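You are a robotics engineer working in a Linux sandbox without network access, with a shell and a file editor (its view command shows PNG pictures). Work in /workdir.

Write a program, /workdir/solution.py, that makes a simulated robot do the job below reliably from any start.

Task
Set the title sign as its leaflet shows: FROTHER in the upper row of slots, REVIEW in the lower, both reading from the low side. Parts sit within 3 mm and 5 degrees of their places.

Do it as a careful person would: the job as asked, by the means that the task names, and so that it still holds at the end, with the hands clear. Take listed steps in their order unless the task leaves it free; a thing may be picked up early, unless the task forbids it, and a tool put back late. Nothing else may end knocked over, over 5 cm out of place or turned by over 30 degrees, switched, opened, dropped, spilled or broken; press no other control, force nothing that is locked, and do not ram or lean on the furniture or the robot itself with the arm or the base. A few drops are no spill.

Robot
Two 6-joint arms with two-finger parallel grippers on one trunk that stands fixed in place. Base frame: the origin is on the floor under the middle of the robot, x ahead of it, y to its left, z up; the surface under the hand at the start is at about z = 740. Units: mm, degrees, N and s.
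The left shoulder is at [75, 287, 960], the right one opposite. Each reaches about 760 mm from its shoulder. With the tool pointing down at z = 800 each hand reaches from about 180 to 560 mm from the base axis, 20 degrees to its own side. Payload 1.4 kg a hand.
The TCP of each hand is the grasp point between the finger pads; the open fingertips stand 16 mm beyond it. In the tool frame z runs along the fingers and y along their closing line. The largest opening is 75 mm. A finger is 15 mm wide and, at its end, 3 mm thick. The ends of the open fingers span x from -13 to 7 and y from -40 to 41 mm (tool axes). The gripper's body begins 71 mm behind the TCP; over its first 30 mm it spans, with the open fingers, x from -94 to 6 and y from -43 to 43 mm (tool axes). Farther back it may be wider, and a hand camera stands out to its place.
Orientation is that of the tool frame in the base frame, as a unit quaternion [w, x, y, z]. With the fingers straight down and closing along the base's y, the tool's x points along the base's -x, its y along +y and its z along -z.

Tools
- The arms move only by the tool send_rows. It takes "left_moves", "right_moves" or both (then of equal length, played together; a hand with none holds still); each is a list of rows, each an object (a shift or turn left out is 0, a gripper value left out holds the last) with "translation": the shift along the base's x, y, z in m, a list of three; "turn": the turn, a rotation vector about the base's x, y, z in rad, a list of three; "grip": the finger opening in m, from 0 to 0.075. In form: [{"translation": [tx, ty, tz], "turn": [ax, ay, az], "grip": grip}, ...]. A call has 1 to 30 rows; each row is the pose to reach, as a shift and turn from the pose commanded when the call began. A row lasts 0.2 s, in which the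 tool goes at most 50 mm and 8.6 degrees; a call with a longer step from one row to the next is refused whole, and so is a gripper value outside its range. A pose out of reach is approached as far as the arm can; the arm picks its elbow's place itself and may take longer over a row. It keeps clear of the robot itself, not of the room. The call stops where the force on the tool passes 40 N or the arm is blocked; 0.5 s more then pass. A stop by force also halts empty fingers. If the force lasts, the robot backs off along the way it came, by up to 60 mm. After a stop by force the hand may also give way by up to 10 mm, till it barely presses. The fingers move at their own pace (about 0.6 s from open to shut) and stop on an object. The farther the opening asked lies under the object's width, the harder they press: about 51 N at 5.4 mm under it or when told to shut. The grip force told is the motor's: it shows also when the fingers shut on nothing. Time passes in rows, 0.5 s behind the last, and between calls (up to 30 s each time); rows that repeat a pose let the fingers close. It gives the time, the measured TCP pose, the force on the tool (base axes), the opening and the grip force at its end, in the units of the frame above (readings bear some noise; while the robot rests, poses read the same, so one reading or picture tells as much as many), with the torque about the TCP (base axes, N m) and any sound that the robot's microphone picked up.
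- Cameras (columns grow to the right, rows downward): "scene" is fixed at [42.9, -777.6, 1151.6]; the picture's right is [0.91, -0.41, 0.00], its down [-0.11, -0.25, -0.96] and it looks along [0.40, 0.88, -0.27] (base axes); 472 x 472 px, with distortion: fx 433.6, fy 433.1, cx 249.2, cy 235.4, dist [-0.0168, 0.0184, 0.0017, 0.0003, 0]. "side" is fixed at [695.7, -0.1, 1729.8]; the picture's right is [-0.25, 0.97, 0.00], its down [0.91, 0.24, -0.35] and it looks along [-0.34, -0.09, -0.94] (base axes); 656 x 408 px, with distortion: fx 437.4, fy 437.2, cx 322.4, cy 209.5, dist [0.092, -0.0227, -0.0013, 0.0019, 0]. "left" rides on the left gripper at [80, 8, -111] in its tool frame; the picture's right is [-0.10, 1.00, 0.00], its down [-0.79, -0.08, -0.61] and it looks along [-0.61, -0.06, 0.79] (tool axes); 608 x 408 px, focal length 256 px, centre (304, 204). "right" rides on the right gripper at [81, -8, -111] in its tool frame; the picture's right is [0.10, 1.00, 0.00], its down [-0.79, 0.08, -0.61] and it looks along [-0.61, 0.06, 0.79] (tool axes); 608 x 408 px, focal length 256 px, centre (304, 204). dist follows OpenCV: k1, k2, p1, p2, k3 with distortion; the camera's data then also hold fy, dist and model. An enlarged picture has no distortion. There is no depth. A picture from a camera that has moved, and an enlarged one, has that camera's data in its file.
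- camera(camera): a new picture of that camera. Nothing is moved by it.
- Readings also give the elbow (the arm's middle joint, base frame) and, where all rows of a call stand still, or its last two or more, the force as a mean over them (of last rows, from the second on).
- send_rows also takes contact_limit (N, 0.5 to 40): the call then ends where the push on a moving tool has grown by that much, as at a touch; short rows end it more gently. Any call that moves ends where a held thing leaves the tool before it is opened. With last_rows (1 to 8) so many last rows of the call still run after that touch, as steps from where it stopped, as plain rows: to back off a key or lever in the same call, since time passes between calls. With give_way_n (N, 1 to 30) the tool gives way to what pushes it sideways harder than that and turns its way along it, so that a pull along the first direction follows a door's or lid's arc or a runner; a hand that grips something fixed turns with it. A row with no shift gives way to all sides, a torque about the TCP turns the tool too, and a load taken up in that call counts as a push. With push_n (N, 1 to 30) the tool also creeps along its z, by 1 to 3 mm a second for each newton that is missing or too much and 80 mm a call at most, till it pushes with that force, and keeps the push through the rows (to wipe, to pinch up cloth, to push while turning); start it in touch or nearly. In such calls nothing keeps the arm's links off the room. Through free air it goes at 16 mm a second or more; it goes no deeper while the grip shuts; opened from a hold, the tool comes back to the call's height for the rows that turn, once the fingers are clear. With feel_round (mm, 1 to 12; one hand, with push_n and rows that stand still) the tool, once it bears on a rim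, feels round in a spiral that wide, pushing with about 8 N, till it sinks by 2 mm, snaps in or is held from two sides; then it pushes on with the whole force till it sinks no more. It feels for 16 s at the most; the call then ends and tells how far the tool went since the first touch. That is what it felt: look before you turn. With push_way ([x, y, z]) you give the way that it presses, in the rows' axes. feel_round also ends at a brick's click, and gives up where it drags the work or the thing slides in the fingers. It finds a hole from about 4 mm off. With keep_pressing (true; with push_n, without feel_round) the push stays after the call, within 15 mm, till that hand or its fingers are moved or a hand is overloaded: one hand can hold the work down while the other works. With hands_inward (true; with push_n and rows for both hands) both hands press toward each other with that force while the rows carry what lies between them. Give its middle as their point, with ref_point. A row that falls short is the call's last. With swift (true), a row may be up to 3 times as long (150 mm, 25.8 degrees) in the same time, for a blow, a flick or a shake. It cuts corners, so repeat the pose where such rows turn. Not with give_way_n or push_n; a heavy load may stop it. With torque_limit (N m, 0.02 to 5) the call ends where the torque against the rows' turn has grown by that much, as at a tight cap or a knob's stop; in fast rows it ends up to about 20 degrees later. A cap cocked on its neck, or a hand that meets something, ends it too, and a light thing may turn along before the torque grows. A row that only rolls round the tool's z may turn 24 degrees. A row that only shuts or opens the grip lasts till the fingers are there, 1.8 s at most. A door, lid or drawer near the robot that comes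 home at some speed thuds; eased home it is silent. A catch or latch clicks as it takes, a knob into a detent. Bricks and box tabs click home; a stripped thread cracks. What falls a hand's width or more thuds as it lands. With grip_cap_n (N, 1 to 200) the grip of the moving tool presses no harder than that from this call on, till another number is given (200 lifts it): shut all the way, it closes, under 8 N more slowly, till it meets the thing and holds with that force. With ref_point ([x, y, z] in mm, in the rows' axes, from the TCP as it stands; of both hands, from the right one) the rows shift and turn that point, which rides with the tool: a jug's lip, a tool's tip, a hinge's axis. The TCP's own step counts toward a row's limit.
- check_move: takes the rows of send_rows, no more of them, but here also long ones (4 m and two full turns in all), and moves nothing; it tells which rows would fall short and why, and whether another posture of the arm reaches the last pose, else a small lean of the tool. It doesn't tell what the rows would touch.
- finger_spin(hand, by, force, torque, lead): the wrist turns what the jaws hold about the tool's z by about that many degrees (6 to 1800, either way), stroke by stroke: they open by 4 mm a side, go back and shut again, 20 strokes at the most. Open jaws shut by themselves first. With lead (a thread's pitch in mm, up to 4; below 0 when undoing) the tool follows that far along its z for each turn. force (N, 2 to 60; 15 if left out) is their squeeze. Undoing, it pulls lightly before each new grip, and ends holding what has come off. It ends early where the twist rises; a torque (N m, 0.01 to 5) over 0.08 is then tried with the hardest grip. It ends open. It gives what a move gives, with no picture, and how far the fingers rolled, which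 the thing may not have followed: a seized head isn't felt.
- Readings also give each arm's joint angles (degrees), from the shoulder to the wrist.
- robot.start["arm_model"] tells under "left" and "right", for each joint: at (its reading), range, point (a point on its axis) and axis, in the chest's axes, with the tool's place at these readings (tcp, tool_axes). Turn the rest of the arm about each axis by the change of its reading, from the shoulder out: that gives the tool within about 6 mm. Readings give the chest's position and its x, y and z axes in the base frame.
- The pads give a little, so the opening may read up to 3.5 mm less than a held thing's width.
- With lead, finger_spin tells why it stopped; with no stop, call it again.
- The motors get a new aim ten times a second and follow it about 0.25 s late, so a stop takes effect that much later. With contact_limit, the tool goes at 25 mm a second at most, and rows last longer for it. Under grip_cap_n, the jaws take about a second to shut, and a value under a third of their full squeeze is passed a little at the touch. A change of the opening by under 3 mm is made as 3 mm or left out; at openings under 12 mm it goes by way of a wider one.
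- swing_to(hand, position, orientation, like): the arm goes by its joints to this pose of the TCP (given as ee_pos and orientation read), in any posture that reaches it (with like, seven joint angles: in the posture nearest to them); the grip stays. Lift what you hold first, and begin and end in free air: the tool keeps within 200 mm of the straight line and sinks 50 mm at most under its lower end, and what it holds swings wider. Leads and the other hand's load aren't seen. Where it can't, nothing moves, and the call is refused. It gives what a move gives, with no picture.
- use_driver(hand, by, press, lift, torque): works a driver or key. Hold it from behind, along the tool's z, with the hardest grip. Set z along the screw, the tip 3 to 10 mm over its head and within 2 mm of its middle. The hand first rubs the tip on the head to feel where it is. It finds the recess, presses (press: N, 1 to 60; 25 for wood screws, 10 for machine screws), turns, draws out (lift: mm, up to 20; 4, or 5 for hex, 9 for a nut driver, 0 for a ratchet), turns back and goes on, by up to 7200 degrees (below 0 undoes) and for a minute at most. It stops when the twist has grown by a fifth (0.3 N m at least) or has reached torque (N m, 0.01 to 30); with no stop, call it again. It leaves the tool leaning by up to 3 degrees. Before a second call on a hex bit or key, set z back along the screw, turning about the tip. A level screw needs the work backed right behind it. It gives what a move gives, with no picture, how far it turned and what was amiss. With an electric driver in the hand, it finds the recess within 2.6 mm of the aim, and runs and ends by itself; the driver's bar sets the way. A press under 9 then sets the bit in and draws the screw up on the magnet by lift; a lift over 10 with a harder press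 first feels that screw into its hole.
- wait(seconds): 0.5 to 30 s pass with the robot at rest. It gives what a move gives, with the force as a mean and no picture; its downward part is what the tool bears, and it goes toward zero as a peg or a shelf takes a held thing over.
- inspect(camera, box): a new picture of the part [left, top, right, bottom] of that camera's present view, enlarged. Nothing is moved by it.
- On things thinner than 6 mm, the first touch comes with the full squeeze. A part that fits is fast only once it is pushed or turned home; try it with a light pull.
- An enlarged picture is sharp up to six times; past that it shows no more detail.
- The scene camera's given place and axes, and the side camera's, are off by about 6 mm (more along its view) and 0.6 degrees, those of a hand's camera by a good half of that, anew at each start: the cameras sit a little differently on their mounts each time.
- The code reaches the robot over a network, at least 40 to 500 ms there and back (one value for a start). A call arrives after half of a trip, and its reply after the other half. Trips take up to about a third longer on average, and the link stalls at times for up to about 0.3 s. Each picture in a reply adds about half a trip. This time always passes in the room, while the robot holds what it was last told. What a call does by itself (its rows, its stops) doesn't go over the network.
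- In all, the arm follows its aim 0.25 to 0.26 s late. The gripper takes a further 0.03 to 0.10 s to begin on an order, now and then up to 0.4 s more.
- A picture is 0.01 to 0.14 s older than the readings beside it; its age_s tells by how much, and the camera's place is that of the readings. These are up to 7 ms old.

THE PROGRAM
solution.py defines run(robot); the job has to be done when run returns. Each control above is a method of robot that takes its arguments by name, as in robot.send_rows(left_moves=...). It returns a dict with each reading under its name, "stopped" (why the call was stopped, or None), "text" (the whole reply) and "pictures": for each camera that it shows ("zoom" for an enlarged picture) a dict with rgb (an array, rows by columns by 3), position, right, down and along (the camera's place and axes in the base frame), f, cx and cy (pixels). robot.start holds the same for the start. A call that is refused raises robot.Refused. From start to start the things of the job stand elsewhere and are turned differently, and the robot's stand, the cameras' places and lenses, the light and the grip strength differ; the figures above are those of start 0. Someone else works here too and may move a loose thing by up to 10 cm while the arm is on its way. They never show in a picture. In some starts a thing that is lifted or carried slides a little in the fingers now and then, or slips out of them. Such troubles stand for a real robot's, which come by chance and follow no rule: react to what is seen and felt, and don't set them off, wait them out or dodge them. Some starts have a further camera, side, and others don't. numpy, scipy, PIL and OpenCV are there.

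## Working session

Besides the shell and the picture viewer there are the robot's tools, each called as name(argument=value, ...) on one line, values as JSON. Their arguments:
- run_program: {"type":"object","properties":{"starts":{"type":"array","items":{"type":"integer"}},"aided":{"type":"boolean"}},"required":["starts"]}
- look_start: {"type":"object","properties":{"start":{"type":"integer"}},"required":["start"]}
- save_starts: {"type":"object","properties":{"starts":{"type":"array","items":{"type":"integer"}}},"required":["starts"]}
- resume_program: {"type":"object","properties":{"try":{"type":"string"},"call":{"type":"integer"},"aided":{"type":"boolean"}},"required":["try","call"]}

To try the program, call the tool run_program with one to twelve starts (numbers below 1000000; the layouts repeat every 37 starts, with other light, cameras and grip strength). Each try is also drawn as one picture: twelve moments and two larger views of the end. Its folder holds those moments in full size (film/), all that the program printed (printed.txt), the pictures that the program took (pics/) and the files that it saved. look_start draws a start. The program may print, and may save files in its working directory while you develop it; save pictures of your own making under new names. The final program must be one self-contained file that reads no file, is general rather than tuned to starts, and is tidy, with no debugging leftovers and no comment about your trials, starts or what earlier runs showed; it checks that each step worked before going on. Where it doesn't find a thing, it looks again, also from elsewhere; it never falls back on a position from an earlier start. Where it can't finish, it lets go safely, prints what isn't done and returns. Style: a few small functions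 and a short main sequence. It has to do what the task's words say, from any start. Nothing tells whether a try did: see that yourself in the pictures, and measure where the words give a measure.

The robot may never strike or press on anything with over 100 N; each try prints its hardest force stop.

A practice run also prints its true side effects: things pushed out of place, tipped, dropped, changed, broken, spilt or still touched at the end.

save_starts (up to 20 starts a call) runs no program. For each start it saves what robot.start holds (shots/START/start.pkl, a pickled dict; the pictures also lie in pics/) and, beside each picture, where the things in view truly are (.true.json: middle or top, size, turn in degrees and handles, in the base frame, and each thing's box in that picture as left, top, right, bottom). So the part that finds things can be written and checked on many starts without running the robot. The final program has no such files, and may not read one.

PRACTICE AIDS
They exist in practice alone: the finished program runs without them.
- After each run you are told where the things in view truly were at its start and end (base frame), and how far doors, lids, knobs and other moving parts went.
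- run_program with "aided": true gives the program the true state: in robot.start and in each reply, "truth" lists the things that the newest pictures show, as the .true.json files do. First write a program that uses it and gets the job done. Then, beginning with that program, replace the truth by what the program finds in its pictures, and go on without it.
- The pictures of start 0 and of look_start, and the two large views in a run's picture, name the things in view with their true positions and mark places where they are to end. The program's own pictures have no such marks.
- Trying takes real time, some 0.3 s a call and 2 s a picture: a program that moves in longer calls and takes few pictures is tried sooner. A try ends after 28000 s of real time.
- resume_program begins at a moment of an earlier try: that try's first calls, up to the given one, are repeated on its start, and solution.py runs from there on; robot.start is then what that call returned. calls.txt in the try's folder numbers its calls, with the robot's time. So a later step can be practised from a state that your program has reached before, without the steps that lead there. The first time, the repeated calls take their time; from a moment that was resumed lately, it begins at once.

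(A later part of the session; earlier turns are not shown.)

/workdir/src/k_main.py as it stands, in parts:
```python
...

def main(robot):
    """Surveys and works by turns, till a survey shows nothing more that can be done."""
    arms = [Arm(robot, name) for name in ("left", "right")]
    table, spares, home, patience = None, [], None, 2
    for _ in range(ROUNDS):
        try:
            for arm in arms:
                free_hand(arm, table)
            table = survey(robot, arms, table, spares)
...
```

run_program(starts=[26,27,28,29,30,31], aided=false)

```text
start 26: the program ran to its end; ended at 1549 s after 634 calls; force stops 0; side effects: none; picture: runs/031_start26/film.png
truly, at the start (base frame, mm): stepped sign base middle [631.0, -61.0, 781.0], turned 88.0 degrees; f letter block middle [413.0, 72.0, 771.0], turned -27.0 degrees; r letter block middle [320.0, 107.0, 771.0], turned 171.0 degrees; o letter block middle [392.0, -83.0, 771.0], turned -53.0 degrees; t letter block middle [391.0, -150.0, 771.0], turned 16.0 degrees; h letter block middle [336.0, 166.0, 771.0], turned -24.0 degrees; e letter block middle [450.0, -102.0, 771.0], turned -52.0 degrees; r letter block middle [567.0, 146.0, 771.0], turned 101.0 degrees; r letter block middle [496.0, 147.0, 771.0], turned 101.0 degrees; e letter block middle [520.0, -162.0, 771.0], turned 93.0 degrees; v letter block middle [527.0, 92.0, 771.0], turned 77.0 degrees; i letter block middle [487.0, 46.0, 771.0], turned 168.0 degrees; e letter block middle [479.0, -24.0, 771.0], turned 103.0 degrees; w letter block middle [545.0, -5.0, 771.0], turned 123.0 degrees; l letter block middle [330.0, -180.0, 771.0], turned -71.0 degrees; orange t-shirt middle [359.0, 495.0, 749.0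], its own corners (two of the hem, then the upper outer ends) [[388.0, 511.0, 748.0], [465.0, 589.0, 755.0], [440.0, 271.0, 741.0], [461.0, 562.0, 748.0]], the middle of its top edge [483.0, 526.0, 742.0], 46% lying open
truly, at the end (base frame, mm): stepped sign base middle [617.0, -57.0, 781.0], turned 90.0 degrees; f letter block middle [593.0, -186.0, 842.0], turned 90.0 degrees; r letter block middle [593.0, -143.0, 842.0], turned 90.0 degrees; o letter block middle [593.0, -100.0, 842.0], turned -90.0 degrees; t letter block middle [592.0, -57.0, 842.0], turned -90.0 degrees; h letter block middle [592.0, -14.0, 842.0], turned 90.0 degrees; e letter block middle [644.0, 8.0, 782.0], turned 90.0 degrees; r letter block middle [644.0, -164.0, 782.0], turned 90.0 degrees; r letter block middle [592.0, 72.0, 842.0], turned 90.0 degrees; e letter block middle [644.0, -121.0, 782.0], turned 90.0 degrees; v letter block middle [644.0, -78.0, 782.0], turned 90.0 degrees; i letter block middle [644.0, -35.0, 782.0], turned -90.0 degrees; e letter block middle [592.0, 29.0, 842.0], turned 89.0 degrees; w letter block middle [644.0, 51.0, 782.0], turned 90.0 degrees; address label middle [555.0, -360.0, 815.0], turned -90.0 degrees; tamper box middle [385.0, -325.0, 760.0], turned 0.0 degrees
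Looking again, as the H doesn't go into its slot.
The sign is set.

start 27: the program ran to its end; ended at 925 s after 363 calls; force stops 0; side effects: none; picture: runs/031_start27/film.png
truly, at the start (base frame, mm): stepped sign base middle [590.0, -130.0, 781.0], turned -90.0 degrees; f letter block middle [320.0, 57.0, 771.0], turned 94.0 degrees; r letter block middle [379.0, -349.0, 771.0], turned -63.0 degrees; o letter block middle [511.0, -154.0, 771.0], turned 54.0 degrees; t letter block middle [519.0, -342.0, 771.0], turned 175.0 degrees; h letter block middle [314.0, -192.0, 771.0], turned -164.0 degrees; e letter block middle [687.0, -31.0, 771.0], turned 21.0 degrees; r letter block middle [463.0, -286.0, 771.0], turned -126.0 degrees; r letter block middle [382.0, -74.0, 771.0], turned 36.0 degrees; e letter block middle [400.0, -4.0, 771.0], turned 176.0 degrees; v letter block middle [404.0, -135.0, 771.0], turned -24.0 degrees; i letter block middle [677.0, -198.0, 771.0], turned 22.0 degrees; e letter block middle [502.0, -233.0, 771.0], turned 157.0 degrees; w letter block middle [382.0, 60.0, 771.0], turned 105.0 degrees; p letter block middle [330.0, -55.0, 771.0], turned -75.0 degrees; l letter block middle [330.0, -280.0, 771.0], turned -71.0 degrees
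truly, at the end (base frame, mm): stepped sign base middle [589.0, -130.0, 781.0], turned -90.0 degrees; f letter block middle [614.0, -1.0, 842.0], turned -90.0 degrees; r letter block middle [562.0, -22.0, 782.0], turned -90.0 degrees; o letter block middle [614.0, -87.0, 842.0], turned 90.0 degrees; t letter block middle [614.0, -130.0, 842.0], turned -90.0 degrees; h letter block middle [614.0, -173.0, 842.0], turned 90.0 degrees; e letter block middle [614.0, -216.0, 842.0], turned -90.0 degrees; r letter block middle [614.0, -44.0, 842.0], turned -91.0 degrees; r letter block middle [615.0, -259.0, 842.0], turned -90.0 degrees; e letter block middle [562.0, -66.0, 782.0], turned -90.0 degrees; v letter block middle [562.0, -109.0, 782.0], turned -90.0 degrees; i letter block middle [562.0, -152.0, 782.0], turned -91.0 degrees; e letter block middle [562.0, -195.0, 782.0], turned -91.0 degrees; w letter block middle [563.0, -238.0, 782.0], turned 90.0 degrees; tamper box middle [385.0, -425.0, 760.0], turned 0.0 degrees; orange t-shirt middle [360.0, 395.0, 749.0], its own corners (two of the hem, then the upper outer ends) [[388.0, 410.0, 748.0], [466.0, 489.0, 755.0], [440.0, 170.0, 741.0], [461.0, 462.0, 748.0]], the middle of its top edge [484.0, 425.0, 742.0], 46% lying open
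The sign is set.

start 28: the program ran to its end; ended at 987 s after 461 calls; force stops 0; side effects: none; picture: runs/031_start28/film.png
truly, at the start (base frame, mm): stepped sign base middle [494.0, -51.0, 781.0], turned -91.0 degrees; f letter block middle [325.0, -119.0, 771.0], turned 113.0 degrees; r letter block middle [310.0, 152.0, 771.0], turned -112.0 degrees; o letter block middle [344.0, -189.0, 771.0], turned 87.0 degrees; t letter block middle [312.0, -260.0, 771.0], turned -63.0 degrees; h letter block middle [525.0, 158.0, 771.0], turned -177.0 degrees; e letter block middle [305.0, 61.0, 771.0], turned -169.0 degrees; r letter block middle [389.0, -265.0, 771.0], turned -8.0 degrees; r letter block middle [406.0, -188.0, 771.0], turned -175.0 degrees; e letter block middle [260.0, -25.0, 771.0], turned -126.0 degrees; v letter block middle [291.0, -196.0, 771.0], turned 176.0 degrees; i letter block middle [388.0, 103.0, 771.0], turned 179.0 degrees; e letter block middle [583.0, -10.0, 771.0], turned -91.0 degrees; w letter block middle [324.0, -9.0, 771.0], turned -69.0 degrees; l letter block middle [230.0, -180.0, 771.0], turned -71.0 degrees; p letter block middle [230.0, 45.0, 771.0], turned -75.0 degrees
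truly, at the end (base frame, mm): stepped sign base middle [494.0, -51.0, 781.0], turned -91.0 degrees; f letter block middle [521.0, 78.0, 842.0], turned -91.0 degrees; r letter block middle [521.0, 34.0, 842.0], turned -92.0 degrees; o letter block middle [520.0, -9.0, 842.0], turned 89.0 degrees; t letter block middle [519.0, -51.0, 842.0], turned 89.0 degrees; h letter block middle [518.0, -94.0, 842.0], turned -91.0 degrees; e letter block middle [468.0, 14.0, 782.0], turned -91.0 degrees; r letter block middle [469.0, 57.0, 782.0], turned -90.0 degrees; r letter block middle [516.0, -181.0, 842.0], turned -91.0 degrees; e letter block middle [466.0, -116.0, 782.0], turned -91.0 degrees; v letter block middle [467.0, -30.0, 782.0], turned -91.0 degrees; i letter block middle [467.0, -72.0, 782.0], turned 89.0 degrees; e letter block middle [518.0, -138.0, 842.0], turned -91.0 degrees; w letter block middle [465.0, -158.0, 782.0], turned -90.0 degrees; address label middle [455.0, -360.0, 815.0], turned -90.0 degrees; label feeder middle [481.0, -360.0, 777.0], turned -90.0 degrees
Looking again, as a move ended early: stopped in row 10 (right hand): the held thing left the tool; the commanded pose is now the measured one.
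The sign is set.

start 29: the program ran to its end; ended at 1438 s after 635 calls; force stops 0; side effects: none; picture: runs/031_start29/film.png
truly, at the start (base frame, mm): stepped sign base middle [669.0, -99.0, 781.0], turned -94.0 degrees; f letter block middle [506.0, -234.0, 771.0], turned -96.0 degrees; r letter block middle [367.0, 128.0, 771.0], turned -92.0 degrees; o letter block middle [509.0, -164.0, 771.0], turned -75.0 degrees; t letter block middle [408.0, -152.0, 771.0], turned -144.0 degrees; h letter block middle [568.0, 95.0, 771.0], turned -143.0 degrees; e letter block middle [576.0, -79.0, 771.0], turned 77.0 degrees; r letter block middle [610.0, -310.0, 771.0], turned 70.0 degrees; r letter block middle [470.0, -18.0, 771.0], turned -17.0 degrees; e letter block middle [471.0, 59.0, 771.0], turned 37.0 degrees; v letter block middle [449.0, -261.0, 771.0], turned -65.0 degrees; i letter block middle [397.0, 65.0, 771.0], turned -27.0 degrees; e letter block middle [336.0, 52.0, 771.0], turned 76.0 degrees; w letter block middle [459.0, -62.0, 771.0], turned -178.0 degrees; l letter block middle [380.0, -230.0, 771.0], turned -71.0 degrees; orange t-shirt middle [410.0, 445.0, 749.0], its own corners (two of the hem, then the upper outer ends) [[438.0, 460.0, 748.0], [516.0, 539.0, 755.0], [490.0, 220.0, 741.0], [511.0, 512.0, 748.0]], the middle of its top edge [534.0, 475.0, 742.0], 46% lying open
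truly, at the end (base frame, mm): stepped sign base middle [664.0, -98.0, 781.0], turned -93.0 degrees; f letter block middle [695.0, 29.0, 842.0], turned -93.0 degrees; r letter block middle [683.0, -229.0, 842.0], turned -93.0 degrees; o letter block middle [691.0, -56.0, 842.0], turned -93.0 degrees; t letter block middle [689.0, -99.0, 842.0], turned -93.0 degrees; h letter block middle [687.0, -142.0, 842.0], turned -92.0 degrees; e letter block middle [634.0, -161.0, 782.0], turned -93.0 degrees; r letter block middle [642.0, 10.0, 782.0], turned -93.0 degrees; r letter block middle [693.0, -14.0, 842.0], turned -93.0 degrees; e letter block middle [684.0, -186.0, 842.0], turned -93.0 degrees; v letter block middle [638.0, -75.0, 782.0], turned -92.0 degrees; i letter block middle [636.0, -118.0, 782.0], turned -93.0 degrees; e letter block middle [640.0, -32.0, 782.0], turned -93.0 degrees; w letter block middle [632.0, -205.0, 782.0], turned 88.0 degrees; tamper box middle [435.0, -375.0, 760.0], turned 0.0 degrees; capsule sleeve middle [445.0, -465.0, 760.0], turned 0.0 degrees
Looking again, as a move ended early: stopped in row 6 (right hand): the held thing left the tool; the commanded pose is now the measured one.
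Looking again, as a move ended early: stopped in row 5 (right hand): the held thing left the tool; the commanded pose is now the measured one.
Looking again, as the W is not where it was.
The sign is set.

start 30: the program ran to its end; ended at 710 s after 299 calls; force stops 0; side effects: none; picture: runs/031_start30/film.png
truly, at the start (base frame, mm): stepped sign base middle [534.0, -52.0, 781.0], turned -89.0 degrees; f letter block middle [349.0, 29.0, 771.0], turned 171.0 degrees; r letter block middle [360.0, -33.0, 771.0], turned -27.0 degrees; o letter block middle [325.0, 104.0, 771.0], turned 82.0 degrees; t letter block middle [257.0, 102.0, 771.0], turned 143.0 degrees; h letter block middle [272.0, -167.0, 771.0], turned 20.0 degrees; e letter block middle [428.0, -62.0, 771.0], turned -161.0 degrees; r letter block middle [365.0, -166.0, 771.0], turned -46.0 degrees; r letter block middle [370.0, 105.0, 771.0], turned -177.0 degrees; e letter block middle [425.0, -133.0, 771.0], turned -6.0 degrees; v letter block middle [628.0, -145.0, 771.0], turned -154.0 degrees; i letter block middle [348.0, -232.0, 771.0], turned 77.0 degrees; e letter block middle [329.0, -98.0, 771.0], turned -37.0 degrees; w letter block middle [439.0, 0.0, 771.0], turned 123.0 degrees; p letter block middle [280.0, -5.0, 771.0], turned -75.0 degrees; l letter block middle [280.0, -230.0, 771.0], turned -71.0 degrees
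truly, at the end (base frame, mm): stepped sign base middle [534.0, -52.0, 781.0], turned -89.0 degrees; f letter block middle [556.0, 78.0, 842.0], turned -89.0 degrees; r letter block middle [557.0, 35.0, 842.0], turned -89.0 degrees; o letter block middle [558.0, -8.0, 842.0], turned 90.0 degrees; t letter block middle [559.0, -51.0, 842.0], turned 91.0 degrees; h letter block middle [559.0, -94.0, 842.0], turned -89.0 degrees; e letter block middle [505.0, 12.0, 782.0], turned -89.0 degrees; r letter block middle [562.0, -180.0, 842.0], turned -88.0 degrees; r letter block middle [505.0, 55.0, 782.0], turned -89.0 degrees; e letter block middle [561.0, -137.0, 842.0], turned -90.0 degrees; v letter block middle [506.0, -31.0, 782.0], turned 91.0 degrees; i letter block middle [507.0, -74.0, 782.0], turned 91.0 degrees; e letter block middle [508.0, -117.0, 782.0], turned -89.0 degrees; w letter block middle [509.0, -160.0, 782.0], turned 91.0 degrees; address label middle [505.0, -410.0, 815.0], turned -90.0 degrees; tamper box middle [335.0, -375.0, 760.0], turned 0.0 degrees
The sign is set.

start 31: the program ran to its end; ended at 772 s after 324 calls; force stops 0; side effects: none; picture: runs/031_start31/film.png
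truly, at the start (base frame, mm): stepped sign base middle [570.0, 61.0, 781.0], turned -91.0 degrees; f letter block middle [365.0, 164.0, 771.0], turned -30.0 degrees; r letter block middle [483.0, -136.0, 771.0], turned -76.0 degrees; o letter block middle [408.0, 117.0, 771.0], turned -173.0 degrees; t letter block middle [587.0, -145.0, 771.0], turned -135.0 degrees; h letter block middle [396.0, -95.0, 771.0], turned 68.0 degrees; e letter block middle [418.0, 68.0, 771.0], turned -124.0 degrees; r letter block middle [479.0, 39.0, 771.0], turned -92.0 degrees; r letter block middle [431.0, 159.0, 771.0], turned -167.0 degrees; e letter block middle [320.0, -106.0, 771.0], turned 150.0 degrees; v letter block middle [473.0, -195.0, 771.0], turned -77.0 degrees; i letter block middle [583.0, -232.0, 771.0], turned -45.0 degrees; e letter block middle [673.0, -17.0, 771.0], turned 60.0 degrees; w letter block middle [441.0, -32.0, 771.0], turned -54.0 degrees; p letter block middle [330.0, 45.0, 771.0], turned -75.0 degrees; capsule sleeve middle [395.0, -415.0, 760.0], turned 0.0 degrees
truly, at the end (base frame, mm): stepped sign base middle [570.0, 61.0, 781.0], turned -91.0 degrees; f letter block middle [598.0, 189.0, 842.0], turned -91.0 degrees; r letter block middle [593.0, -69.0, 842.0], turned -91.0 degrees; o letter block middle [596.0, 103.0, 842.0], turned -91.0 degrees; t letter block middle [595.0, 60.0, 842.0], turned -91.0 degrees; h letter block middle [594.0, 17.0, 842.0], turned 89.0 degrees; e letter block middle [544.0, 125.0, 782.0], turned -91.0 degrees; r letter block middle [597.0, 146.0, 842.0], turned -91.0 degrees; r letter block middle [545.0, 168.0, 782.0], turned -91.0 degrees; e letter block middle [593.0, -26.0, 842.0], turned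 -91.0 degrees; v letter block middle [544.0, 83.0, 782.0], turned -91.0 degrees; i letter block middle [543.0, 40.0, 782.0], turned -91.0 degrees; e letter block middle [542.0, -4.0, 782.0], turned -91.0 degrees; w letter block middle [541.0, -47.0, 782.0], turned 89.0 degrees; address label middle [555.0, -360.0, 815.0], turned -90.0 degrees; tamper box middle [385.0, -325.0, 760.0], turned 0.0 degrees
truly, parts that move: brown carton left bottom flap turns from 90 (shut) to 0 (open) degrees: 0 at the start, 0 to 0 on the way, 0 at the end
The sign is set.
```

```bash
cd /workdir && md5sum solution.py && (cd src && cat [a-z]_*.py | grep -v '#DBG$' | sed 's/^def main(robot):/def run(robot):/' | md5sum) && ls runs/031_start26 && for s in 26 27 28 29 30 31; do echo "-- $s"; cat runs/031_start$s/printed.txt | cut -c1-160; done
```

```text
8d660020143be9818b695390daf14871  solution.py
8d660020143be9818b695390daf14871  -
calls.txt
film
film.png
pics
printed.txt
solution.py
-- 26
Looking again, as the H doesn't go into its slot.
The sign is set.
-- 27
The sign is set.
-- 28
Looking again, as a move ended early: stopped in row 10 (right hand): the held thing left the tool; the commanded pose is now the measured one.
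The sign is set.
-- 29
Looking again, as a move ended early: stopped in row 6 (right hand): the held thing left the tool; the commanded pose is now the measured one.
Looking again, as a move ended early: stopped in row 5 (right hand): the held thing left the tool; the commanded pose is now the measured one.
Looking again, as the W is not where it was.
The sign is set.
-- 30
The sign is set.
-- 31
The sign is set.
```

View /workdir/runs/031_start26/film.png

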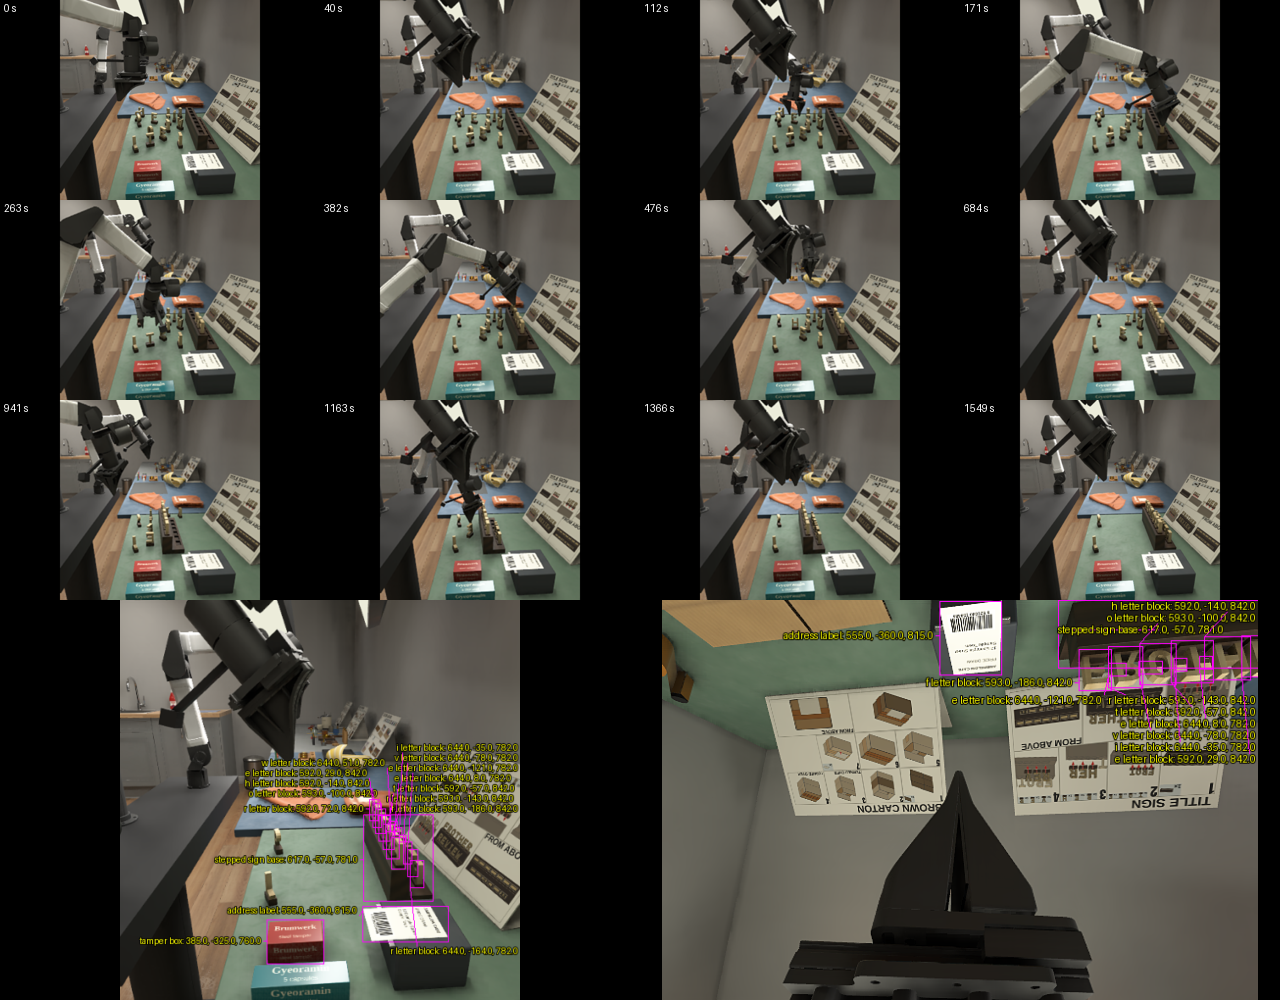

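View /workdir/runs/031_start29/film.png

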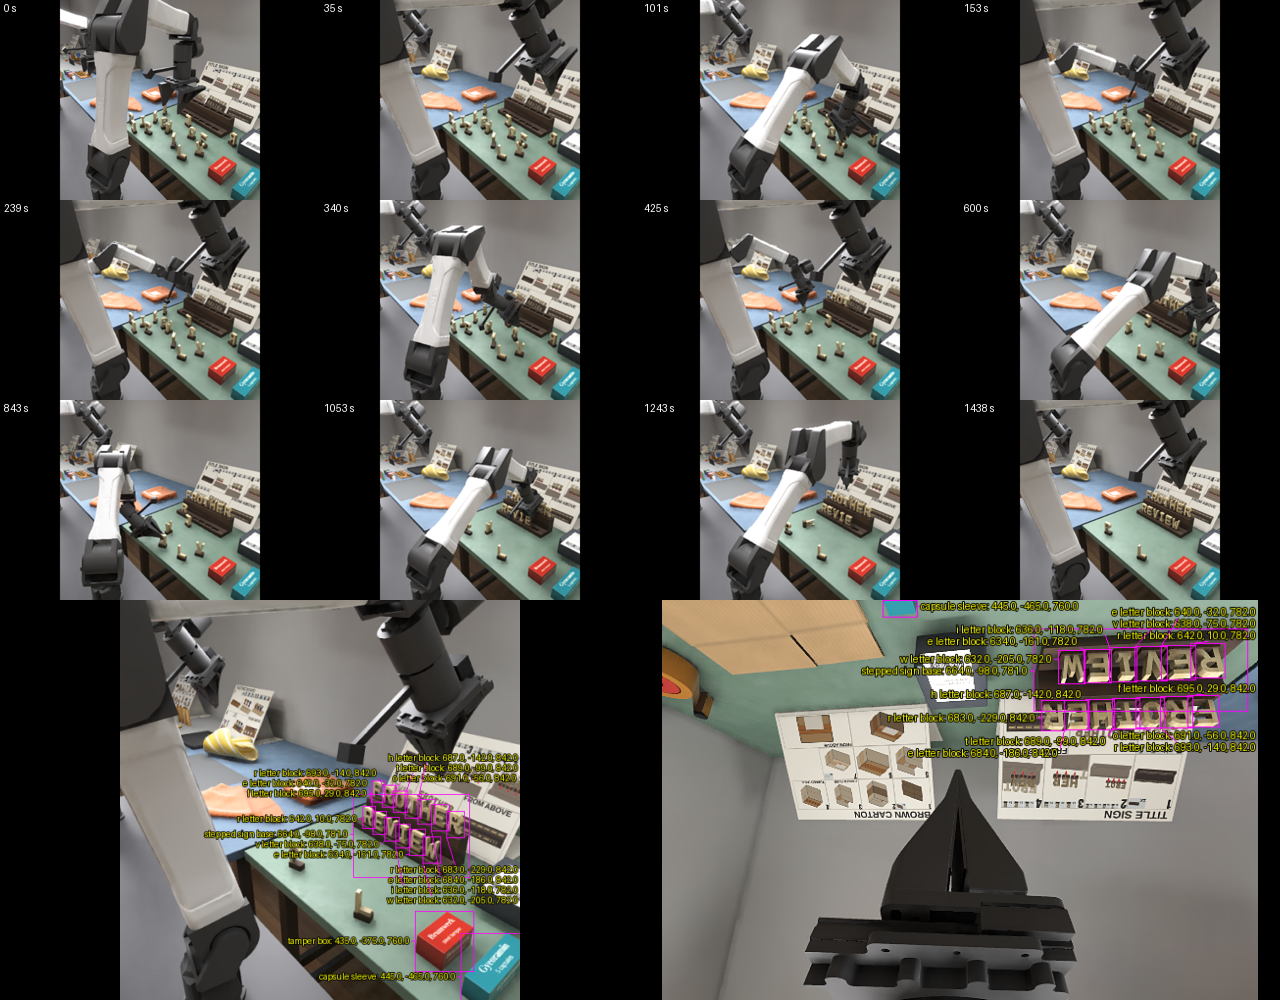

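run_program(starts=[32,33,34,35,36], aided=false)

```text
start 32: the program ran to its end; ended at 1113 s after 531 calls; force stops 0; side effects: none; picture: runs/032_start32/film.png
truly, at the start (base frame, mm): stepped sign base middle [590.0, -80.0, 781.0], turned -90.0 degrees; f letter block middle [380.0, -73.0, 771.0], turned -10.0 degrees; r letter block middle [672.0, -106.0, 771.0], turned 49.0 degrees; o letter block middle [312.0, 49.0, 771.0], turned -115.0 degrees; t letter block middle [461.0, 148.0, 771.0], turned 43.0 degrees; h letter block middle [535.0, 132.0, 771.0], turned -59.0 degrees; e letter block middle [413.0, 15.0, 771.0], turned -29.0 degrees; r letter block middle [477.0, 81.0, 771.0], turned -148.0 degrees; r letter block middle [459.0, -151.0, 771.0], turned -45.0 degrees; e letter block middle [499.0, -9.0, 771.0], turned -50.0 degrees; v letter block middle [492.0, -309.0, 771.0], turned 10.0 degrees; i letter block middle [421.0, -282.0, 771.0], turned 8.0 degrees; e letter block middle [483.0, -83.0, 771.0], turned -4.0 degrees; w letter block middle [389.0, 78.0, 771.0], turned -110.0 degrees; l letter block middle [330.0, -230.0, 771.0], turned -71.0 degrees; orange t-shirt middle [360.0, 445.0, 749.0], its own corners (two of the hem, then the upper outer ends) [[388.0, 460.0, 748.0], [466.0, 539.0, 755.0], [440.0, 220.0, 741.0], [461.0, 512.0, 748.0]], the middle of its top edge [484.0, 475.0, 742.0], 46% lying open
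truly, at the end (base frame, mm): stepped sign base middle [580.0, -78.0, 781.0], turned -90.0 degrees; f letter block middle [606.0, 51.0, 842.0], turned -91.0 degrees; r letter block middle [554.0, 30.0, 782.0], turned -90.0 degrees; o letter block middle [605.0, -34.0, 842.0], turned -90.0 degrees; t letter block middle [605.0, -78.0, 842.0], turned -90.0 degrees; h letter block middle [605.0, -121.0, 842.0], turned -90.0 degrees; e letter block middle [553.0, -142.0, 782.0], turned -91.0 degrees; r letter block middle [606.0, 8.0, 842.0], turned -90.0 degrees; r letter block middle [604.0, -206.0, 842.0], turned -90.0 degrees; e letter block middle [604.0, -164.0, 842.0], turned -90.0 degrees; v letter block middle [553.0, -56.0, 782.0], turned 90.0 degrees; i letter block middle [553.0, -99.0, 782.0], turned 89.0 degrees; e letter block middle [553.0, -13.0, 782.0], turned -90.0 degrees; w letter block middle [553.0, -185.0, 782.0], turned -90.0 degrees; address label middle [555.0, -410.0, 815.0], turned -90.0 degrees; tamper box middle [385.0, -375.0, 760.0], turned 0.0 degrees
The sign is set.

start 33: the program ran to its end; ended at 1352 s after 524 calls; force stops 0; side effects: none; picture: runs/032_start33/film.png
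truly, at the start (base frame, mm): stepped sign base middle [596.0, -141.0, 781.0], turned 79.0 degrees; f letter block middle [333.0, -299.0, 771.0], turned 124.0 degrees; r letter block middle [453.0, -179.0, 771.0], turned 177.0 degrees; o letter block middle [401.0, 113.0, 771.0], turned 32.0 degrees; t letter block middle [453.0, -248.0, 771.0], turned 66.0 degrees; h letter block middle [519.0, 62.0, 771.0], turned -65.0 degrees; e letter block middle [401.0, 24.0, 771.0], turned -75.0 degrees; r letter block middle [383.0, -246.0, 771.0], turned 104.0 degrees; r letter block middle [591.0, 69.0, 771.0], turned 137.0 degrees; e letter block middle [313.0, -124.0, 771.0], turned 158.0 degrees; v letter block middle [476.0, -338.0, 771.0], turned 141.0 degrees; i letter block middle [481.0, -119.0, 771.0], turned 117.0 degrees; e letter block middle [450.0, 4.0, 771.0], turned -78.0 degrees; w letter block middle [453.0, -66.0, 771.0], turned 43.0 degrees; l letter block middle [330.0, -230.0, 771.0], turned -71.0 degrees; p letter block middle [330.0, -5.0, 771.0], turned -75.0 degrees
truly, at the end (base frame, mm): stepped sign base middle [581.0, -140.0, 781.0], turned 84.0 degrees; f letter block middle [543.0, -266.0, 842.0], turned 84.0 degrees; r letter block middle [547.0, -223.0, 842.0], turned 84.0 degrees; o letter block middle [552.0, -180.0, 842.0], turned 84.0 degrees; t letter block middle [556.0, -138.0, 842.0], turned 84.0 degrees; h letter block middle [561.0, -95.0, 842.0], turned -96.0 degrees; e letter block middle [601.0, -207.0, 782.0], turned 84.0 degrees; r letter block middle [569.0, -9.0, 842.0], turned 84.0 degrees; r letter block middle [597.0, -250.0, 782.0], turned 84.0 degrees; e letter block middle [565.0, -51.0, 842.0], turned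 84.0 degrees; v letter block middle [606.0, -164.0, 782.0], turned 84.0 degrees; i letter block middle [609.0, -121.0, 782.0], turned 84.0 degrees; e letter block middle [614.0, -78.0, 782.0], turned 84.0 degrees; w letter block middle [619.0, -36.0, 782.0], turned 84.0 degrees; address label middle [555.0, -410.0, 815.0], turned -90.0 degrees; tamper box middle [385.0, -375.0, 760.0], turned 0.0 degrees
The sign is set.

start 34: the program ran to its end; ended at 858 s after 383 calls; force stops 0; side effects: none; picture: runs/032_start34/film.png
truly, at the start (base frame, mm): stepped sign base middle [570.0, -69.0, 781.0], turned -84.0 degrees; f letter block middle [309.0, -73.0, 771.0], turned 32.0 degrees; r letter block middle [468.0, -128.0, 771.0], turned -129.0 degrees; o letter block middle [454.0, -73.0, 771.0], turned -109.0 degrees; t letter block middle [334.0, 45.0, 771.0], turned -8.0 degrees; h letter block middle [399.0, 147.0, 771.0], turned 126.0 degrees; e letter block middle [390.0, -74.0, 771.0], turned -109.0 degrees; r letter block middle [392.0, -153.0, 771.0], turned -12.0 degrees; r letter block middle [374.0, -236.0, 771.0], turned -164.0 degrees; e letter block middle [460.0, -177.0, 771.0], turned -1.0 degrees; v letter block middle [436.0, -1.0, 771.0], turned 171.0 degrees; i letter block middle [516.0, 150.0, 771.0], turned 161.0 degrees; e letter block middle [382.0, -20.0, 771.0], turned 177.0 degrees; w letter block middle [376.0, 97.0, 771.0], turned -160.0 degrees; p letter block middle [280.0, 45.0, 771.0], turned -75.0 degrees; l letter block middle [280.0, -180.0, 771.0], turned -71.0 degrees
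truly, at the end (base frame, mm): stepped sign base middle [569.0, -69.0, 781.0], turned -83.0 degrees; f letter block middle [579.0, 62.0, 842.0], turned -83.0 degrees; r letter block middle [609.0, -195.0, 842.0], turned -83.0 degrees; o letter block middle [589.0, -24.0, 842.0], turned -84.0 degrees; t letter block middle [594.0, -67.0, 842.0], turned -83.0 degrees; h letter block middle [599.0, -109.0, 842.0], turned 97.0 degrees; e letter block middle [535.0, -9.0, 782.0], turned -84.0 degrees; r letter block middle [530.0, 34.0, 782.0], turned -82.0 degrees; r letter block middle [584.0, 19.0, 842.0], turned -84.0 degrees; e letter block middle [604.0, -152.0, 842.0], turned -83.0 degrees; v letter block middle [540.0, -51.0, 782.0], turned 96.0 degrees; i letter block middle [545.0, -94.0, 782.0], turned 97.0 degrees; e letter block middle [550.0, -137.0, 782.0], turned -84.0 degrees; w letter block middle [555.0, -179.0, 782.0], turned 97.0 degrees; address label middle [505.0, -360.0, 815.0], turned -90.0 degrees; tamper box middle [335.0, -325.0, 760.0], turned 0.0 degrees
The sign is set.

start 35: the program ran to its end; ended at 1060 s after 471 calls; force stops 0; side effects: none; picture: runs/032_start35/film.png
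truly, at the start (base frame, mm): stepped sign base middle [588.0, -135.0, 781.0], turned -92.0 degrees; f letter block middle [326.0, 54.0, 771.0], turned -37.0 degrees; r letter block middle [499.0, -306.0, 771.0], turned -125.0 degrees; o letter block middle [476.0, -152.0, 771.0], turned -170.0 degrees; t letter block middle [385.0, -351.0, 771.0], turned -137.0 degrees; h letter block middle [368.0, -227.0, 771.0], turned 7.0 degrees; e letter block middle [476.0, -35.0, 771.0], turned -144.0 degrees; r letter block middle [490.0, 23.0, 771.0], turned 98.0 degrees; r letter block middle [628.0, 63.0, 771.0], turned -116.0 degrees; e letter block middle [596.0, -365.0, 771.0], turned 170.0 degrees; v letter block middle [395.0, -280.0, 771.0], turned 26.0 degrees; i letter block middle [675.0, -74.0, 771.0], turned -119.0 degrees; e letter block middle [414.0, -72.0, 771.0], turned 98.0 degrees; w letter block middle [452.0, -239.0, 771.0], turned 10.0 degrees; l letter block middle [330.0, -280.0, 771.0], turned -71.0 degrees; orange t-shirt middle [360.0, 395.0, 749.0], its own corners (two of the hem, then the upper outer ends) [[388.0, 410.0, 748.0], [466.0, 489.0, 755.0], [440.0, 170.0, 741.0], [461.0, 462.0, 748.0]], the middle of its top edge [484.0, 425.0, 742.0], 46% lying open
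truly, at the end (base frame, mm): stepped sign base middle [574.0, -132.0, 781.0], turned -90.0 degrees; f letter block middle [599.0, -3.0, 842.0], turned -90.0 degrees; r letter block middle [599.0, -47.0, 842.0], turned -91.0 degrees; o letter block middle [599.0, -89.0, 842.0], turned 90.0 degrees; t letter block middle [599.0, -133.0, 842.0], turned -91.0 degrees; h letter block middle [598.0, -175.0, 842.0], turned -91.0 degrees; e letter block middle [598.0, -218.0, 842.0], turned -90.0 degrees; r letter block middle [597.0, -261.0, 842.0], turned -91.0 degrees; r letter block middle [548.0, -25.0, 782.0], turned -91.0 degrees; e letter block middle [546.0, -197.0, 782.0], turned -90.0 degrees; v letter block middle [547.0, -111.0, 782.0], turned 90.0 degrees; i letter block middle [547.0, -154.0, 782.0], turned 90.0 degrees; e letter block middle [547.0, -68.0, 782.0], turned -91.0 degrees; w letter block middle [546.0, -240.0, 782.0], turned 90.0 degrees; tamper box middle [385.0, -425.0, 760.0], turned 0.0 degrees; address label middle [555.0, -460.0, 815.0], turned -90.0 degrees
The sign is set.

start 36: the program ran to its end; ended at 695 s after 316 calls; force stops 0; side effects: none; picture: runs/032_start36/film.png
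truly, at the start (base frame, mm): stepped sign base middle [600.0, -160.0, 781.0], turned -96.0 degrees; f letter block middle [468.0, -337.0, 771.0], turned 75.0 degrees; r letter block middle [414.0, 63.0, 771.0], turned -156.0 degrees; o letter block middle [390.0, -76.0, 771.0], turned 143.0 degrees; t letter block middle [328.0, -124.0, 771.0], turned 167.0 degrees; h letter block middle [468.0, 67.0, 771.0], turned 166.0 degrees; e letter block middle [388.0, -138.0, 771.0], turned -39.0 degrees; r letter block middle [470.0, -268.0, 771.0], turned 151.0 degrees; r letter block middle [451.0, -196.0, 771.0], turned -126.0 degrees; e letter block middle [472.0, 5.0, 771.0], turned 134.0 degrees; v letter block middle [461.0, -99.0, 771.0], turned 149.0 degrees; i letter block middle [358.0, -201.0, 771.0], turned 158.0 degrees; e letter block middle [387.0, 0.0, 771.0], turned -106.0 degrees; w letter block middle [343.0, 59.0, 771.0], turned 127.0 degrees; orange t-shirt middle [360.0, 395.0, 749.0], its own corners (two of the hem, then the upper outer ends) [[388.0, 410.0, 748.0], [466.0, 489.0, 755.0], [440.0, 170.0, 741.0], [461.0, 462.0, 748.0]], the middle of its top edge [484.0, 425.0, 742.0], 46% lying open; l letter block middle [330.0, -280.0, 771.0], turned -71.0 degrees
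truly, at the end (base frame, mm): stepped sign base middle [599.0, -160.0, 781.0], turned -96.0 degrees; f letter block middle [638.0, -34.0, 842.0], turned -96.0 degrees; r letter block middle [611.0, -291.0, 842.0], turned -96.0 degrees; o letter block middle [629.0, -120.0, 842.0], turned 84.0 degrees; t letter block middle [625.0, -162.0, 842.0], turned 84.0 degrees; h letter block middle [620.0, -205.0, 842.0], turned 84.0 degrees; e letter block middle [579.0, -93.0, 782.0], turned -97.0 degrees; r letter block middle [583.0, -50.0, 782.0], turned -95.0 degrees; r letter block middle [633.0, -77.0, 842.0], turned -96.0 degrees; e letter block middle [566.0, -221.0, 782.0], turned -97.0 degrees; v letter block middle [575.0, -136.0, 782.0], turned 84.0 degrees; i letter block middle [570.0, -178.0, 782.0], turned 84.0 degrees; e letter block middle [616.0, -248.0, 842.0], turned -96.0 degrees; w letter block middle [562.0, -264.0, 782.0], turned 85.0 degrees; tamper box middle [385.0, -425.0, 760.0], turned 0.0 degrees; l letter block middle [330.0, -280.0, 771.0], turned -71.0 degrees
The sign is set.
```

```bash
cd /workdir && cat > /tmp/check.py <<'EOF'
import numpy as np
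from scipy.optimize import linear_sum_assignment
N="FROTHERREVIEW"
D={
26:((631,-61,88),(617,-57,90),"593 -186 842 90;593 -143 842 90;593 -100 842 -90;592 -57 842 -90;592 -14 842 90;644 8 782 90;644 -164 782 90;592 72 842 90;644 -121 782 90;644 -78 782 90;644 -35 782 -90;592 29 842 89;644 51 782 90"),
27:((590,-130,-90),(589,-130,-90),"614 -1 842 -90;562 -22 782 -90;614 -87 842 90;614 -130 842 -90;614 -173 842 90;614 -216 842 -90;614 -44 842 -91;615 -259 842 -90;562 -66 782 -90;562 -109 782 -90;562 -152 782 -91;562 -195 782 -91;563 -238 782 90"),
28:((494,-51,-91),(494,-51,-91),"521 78 842 -91;521 34 842 -92;520 -9 842 89;519 -51 842 89;518 -94 842 -91;468 14 782 -91;469 57 782 -90;516 -181 842 -91;466 -116 782 -91;467 -30 782 -91;467 -72 782 89;518 -138 842 -91;465 -158 782 -90"),
29:((669,-99,-94),(664,-98,-93),"695 29 842 -93;683 -229 842 -93;691 -56 842 -93;689 -99 842 -93;687 -142 842 -92;634 -161 782 -93;642 10 782 -93;693 -14 842 -93;684 -186 842 -93;638 -75 782 -92;636 -118 782 -93;640 -32 782 -93;632 -205 782 88"),
30:((534,-52,-89),(534,-52,-89),"556 78 842 -89;557 35 842 -89;558 -8 842 90;559 -51 842 91;559 -94 842 -89;505 12 782 -89;562 -180 842 -88;505 55 782 -89;561 -137 842 -90;506 -31 782 91;507 -74 782 91;508 -117 782 -89;509 -160 782 91"),
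31:((570,61,-91),(570,61,-91),"598 189 842 -91;593 -69 842 -91;596 103 842 -91;595 60 842 -91;594 17 842 89;544 125 782 -91;597 146 842 -91;545 168 782 -91;593 -26 842 -91;544 83 782 -91;543 40 782 -91;542 -4 782 -91;541 -47 782 89"),
32:((590,-80,-90),(580,-78,-90),"606 51 842 -91;554 30 782 -90;605 -34 842 -90;605 -78 842 -90;605 -121 842 -90;553 -142 782 -91;606 8 842 -90;604 -206 842 -90;604 -164 842 -90;553 -56 782 90;553 -99 782 89;553 -13 782 -90;553 -185 782 -90"),
33:((596,-141,79),(581,-140,84),"543 -266 842 84;547 -223 842 84;552 -180 842 84;556 -138 842 84;561 -95 842 -96;601 -207 782 84;569 -9 842 84;597 -250 782 84;565 -51 842 84;606 -164 782 84;609 -121 782 84;614 -78 782 84;619 -36 782 84"),
34:((570,-69,-84),(569,-69,-83),"579 62 842 -83;609 -195 842 -83;589 -24 842 -84;594 -67 842 -83;599 -109 842 97;535 -9 782 -84;530 34 782 -82;584 19 842 -84;604 -152 842 -83;540 -51 782 96;545 -94 782 97;550 -137 782 -84;555 -179 782 97"),
35:((588,-135,-92),(574,-132,-90),"599 -3 842 -90;599 -47 842 -91;599 -89 842 90;599 -133 842 -91;598 -175 842 -91;598 -218 842 -90;597 -261 842 -91;548 -25 782 -91;546 -197 782 -90;547 -111 782 90;547 -154 782 90;547 -68 782 -91;546 -240 782 90"),
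36:((600,-160,-96),(599,-160,-96),"638 -34 842 -96;611 -291 842 -96;629 -120 842 84;625 -162 842 84;620 -205 842 84;579 -93 782 -97;583 -50 782 -95;633 -77 842 -96;566 -221 782 -97;575 -136 782 84;570 -178 782 84;616 -248 842 -96;562 -264 782 85"),
}
S=[(c,43*(i-3),25,842) for i,c in enumerate("FROTHER")]+[(c,43*(i-2.5),-27,782) for i,c in enumerate("REVIEW")]
for s,(b0,b,t) in D.items():
    L=np.array([r.split() for r in t.split(";")],float); a=np.radians(b[2]); R=np.array([[np.cos(a),-np.sin(a)],[np.sin(a),np.cos(a)]])
    C=np.array([[np.linalg.norm(l[:3]-np.r_[b[:2]+R@[x,y],z])+1e3*(c!=n) for c,x,y,z in S] for n,l in zip(N,L)])
    i,j=linear_sum_assignment(C)
    e=[abs((l[3]-b[2]+p/2)%p-p/2) for n,l in zip(N,L) for p in [180 if n in "HIOTVW" else 360]]
    print(s,"worst mm %.1f  worst deg %.0f  base moved %.0f mm, %d deg"%(C[i,j].max(),max(e),np.hypot(b[0]-b0[0],b[1]-b0[1]),abs(b[2]-b0[2])))
EOF
python3 /tmp/check.py
python3 - <<'EOF'
from PIL import Image
ims=[Image.open(f"/workdir/runs/{'031' if s<32 else '032'}_start{s}/film.png").crop((120,600,520,1000)) for s in (27,28,30,31,32,33,34,35,36)]
o=Image.new("RGB",(1200,1200))
for k,im in enumerate(ims): o.paste(im,(400*(k%3),400*(k//3)))
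o.save("/workdir/v/ends.png")
EOF
grep -c . solution.py; grep -n "open(\|pickle\|truth\|DBG\|imwrite\|start [0-9]" solution.py; cmp solution.py runs/032_start36/solution.py && echo same; for s in 26 28 29; do echo "-- $s"; grep -i "thud\|left the tool" runs/031_start$s/calls.txt | cut -c1-200 | head -5; done
```

```text
26 worst mm 1.0  worst deg 1  base moved 15 mm, 2 deg
27 worst mm 1.1  worst deg 1  base moved 1 mm, 0 deg
28 worst mm 1.0  worst deg 1  base moved 0 mm, 0 deg
29 worst mm 1.2  worst deg 1  base moved 5 mm, 1 deg
30 worst mm 0.9  worst deg 1  base moved 0 mm, 0 deg
31 worst mm 1.0  worst deg 0  base moved 0 mm, 0 deg
32 worst mm 1.4  worst deg 1  base moved 10 mm, 0 deg
33 worst mm 1.2  worst deg 0  base moved 15 mm, 5 deg
34 worst mm 1.1  worst deg 1  base moved 1 mm, 1 deg
35 worst mm 2.0  worst deg 1  base moved 14 mm, 2 deg
36 worst mm 1.3  worst deg 1  base moved 1 mm, 0 deg
1348
same
-- 26
-- 28
-- 29
```

View /workdir/v/ends.png

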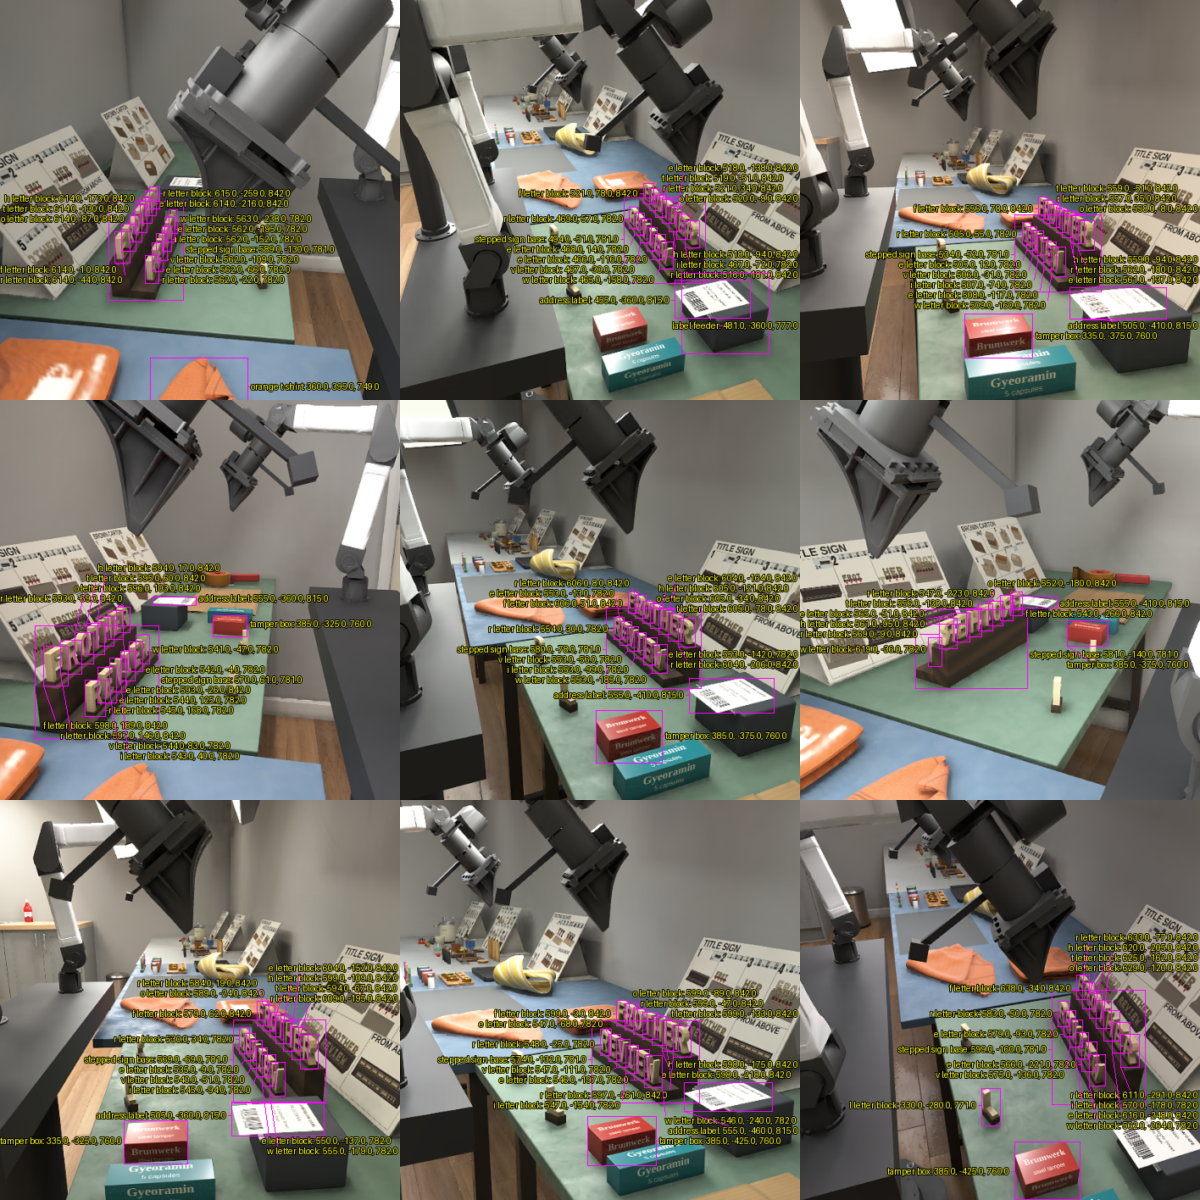

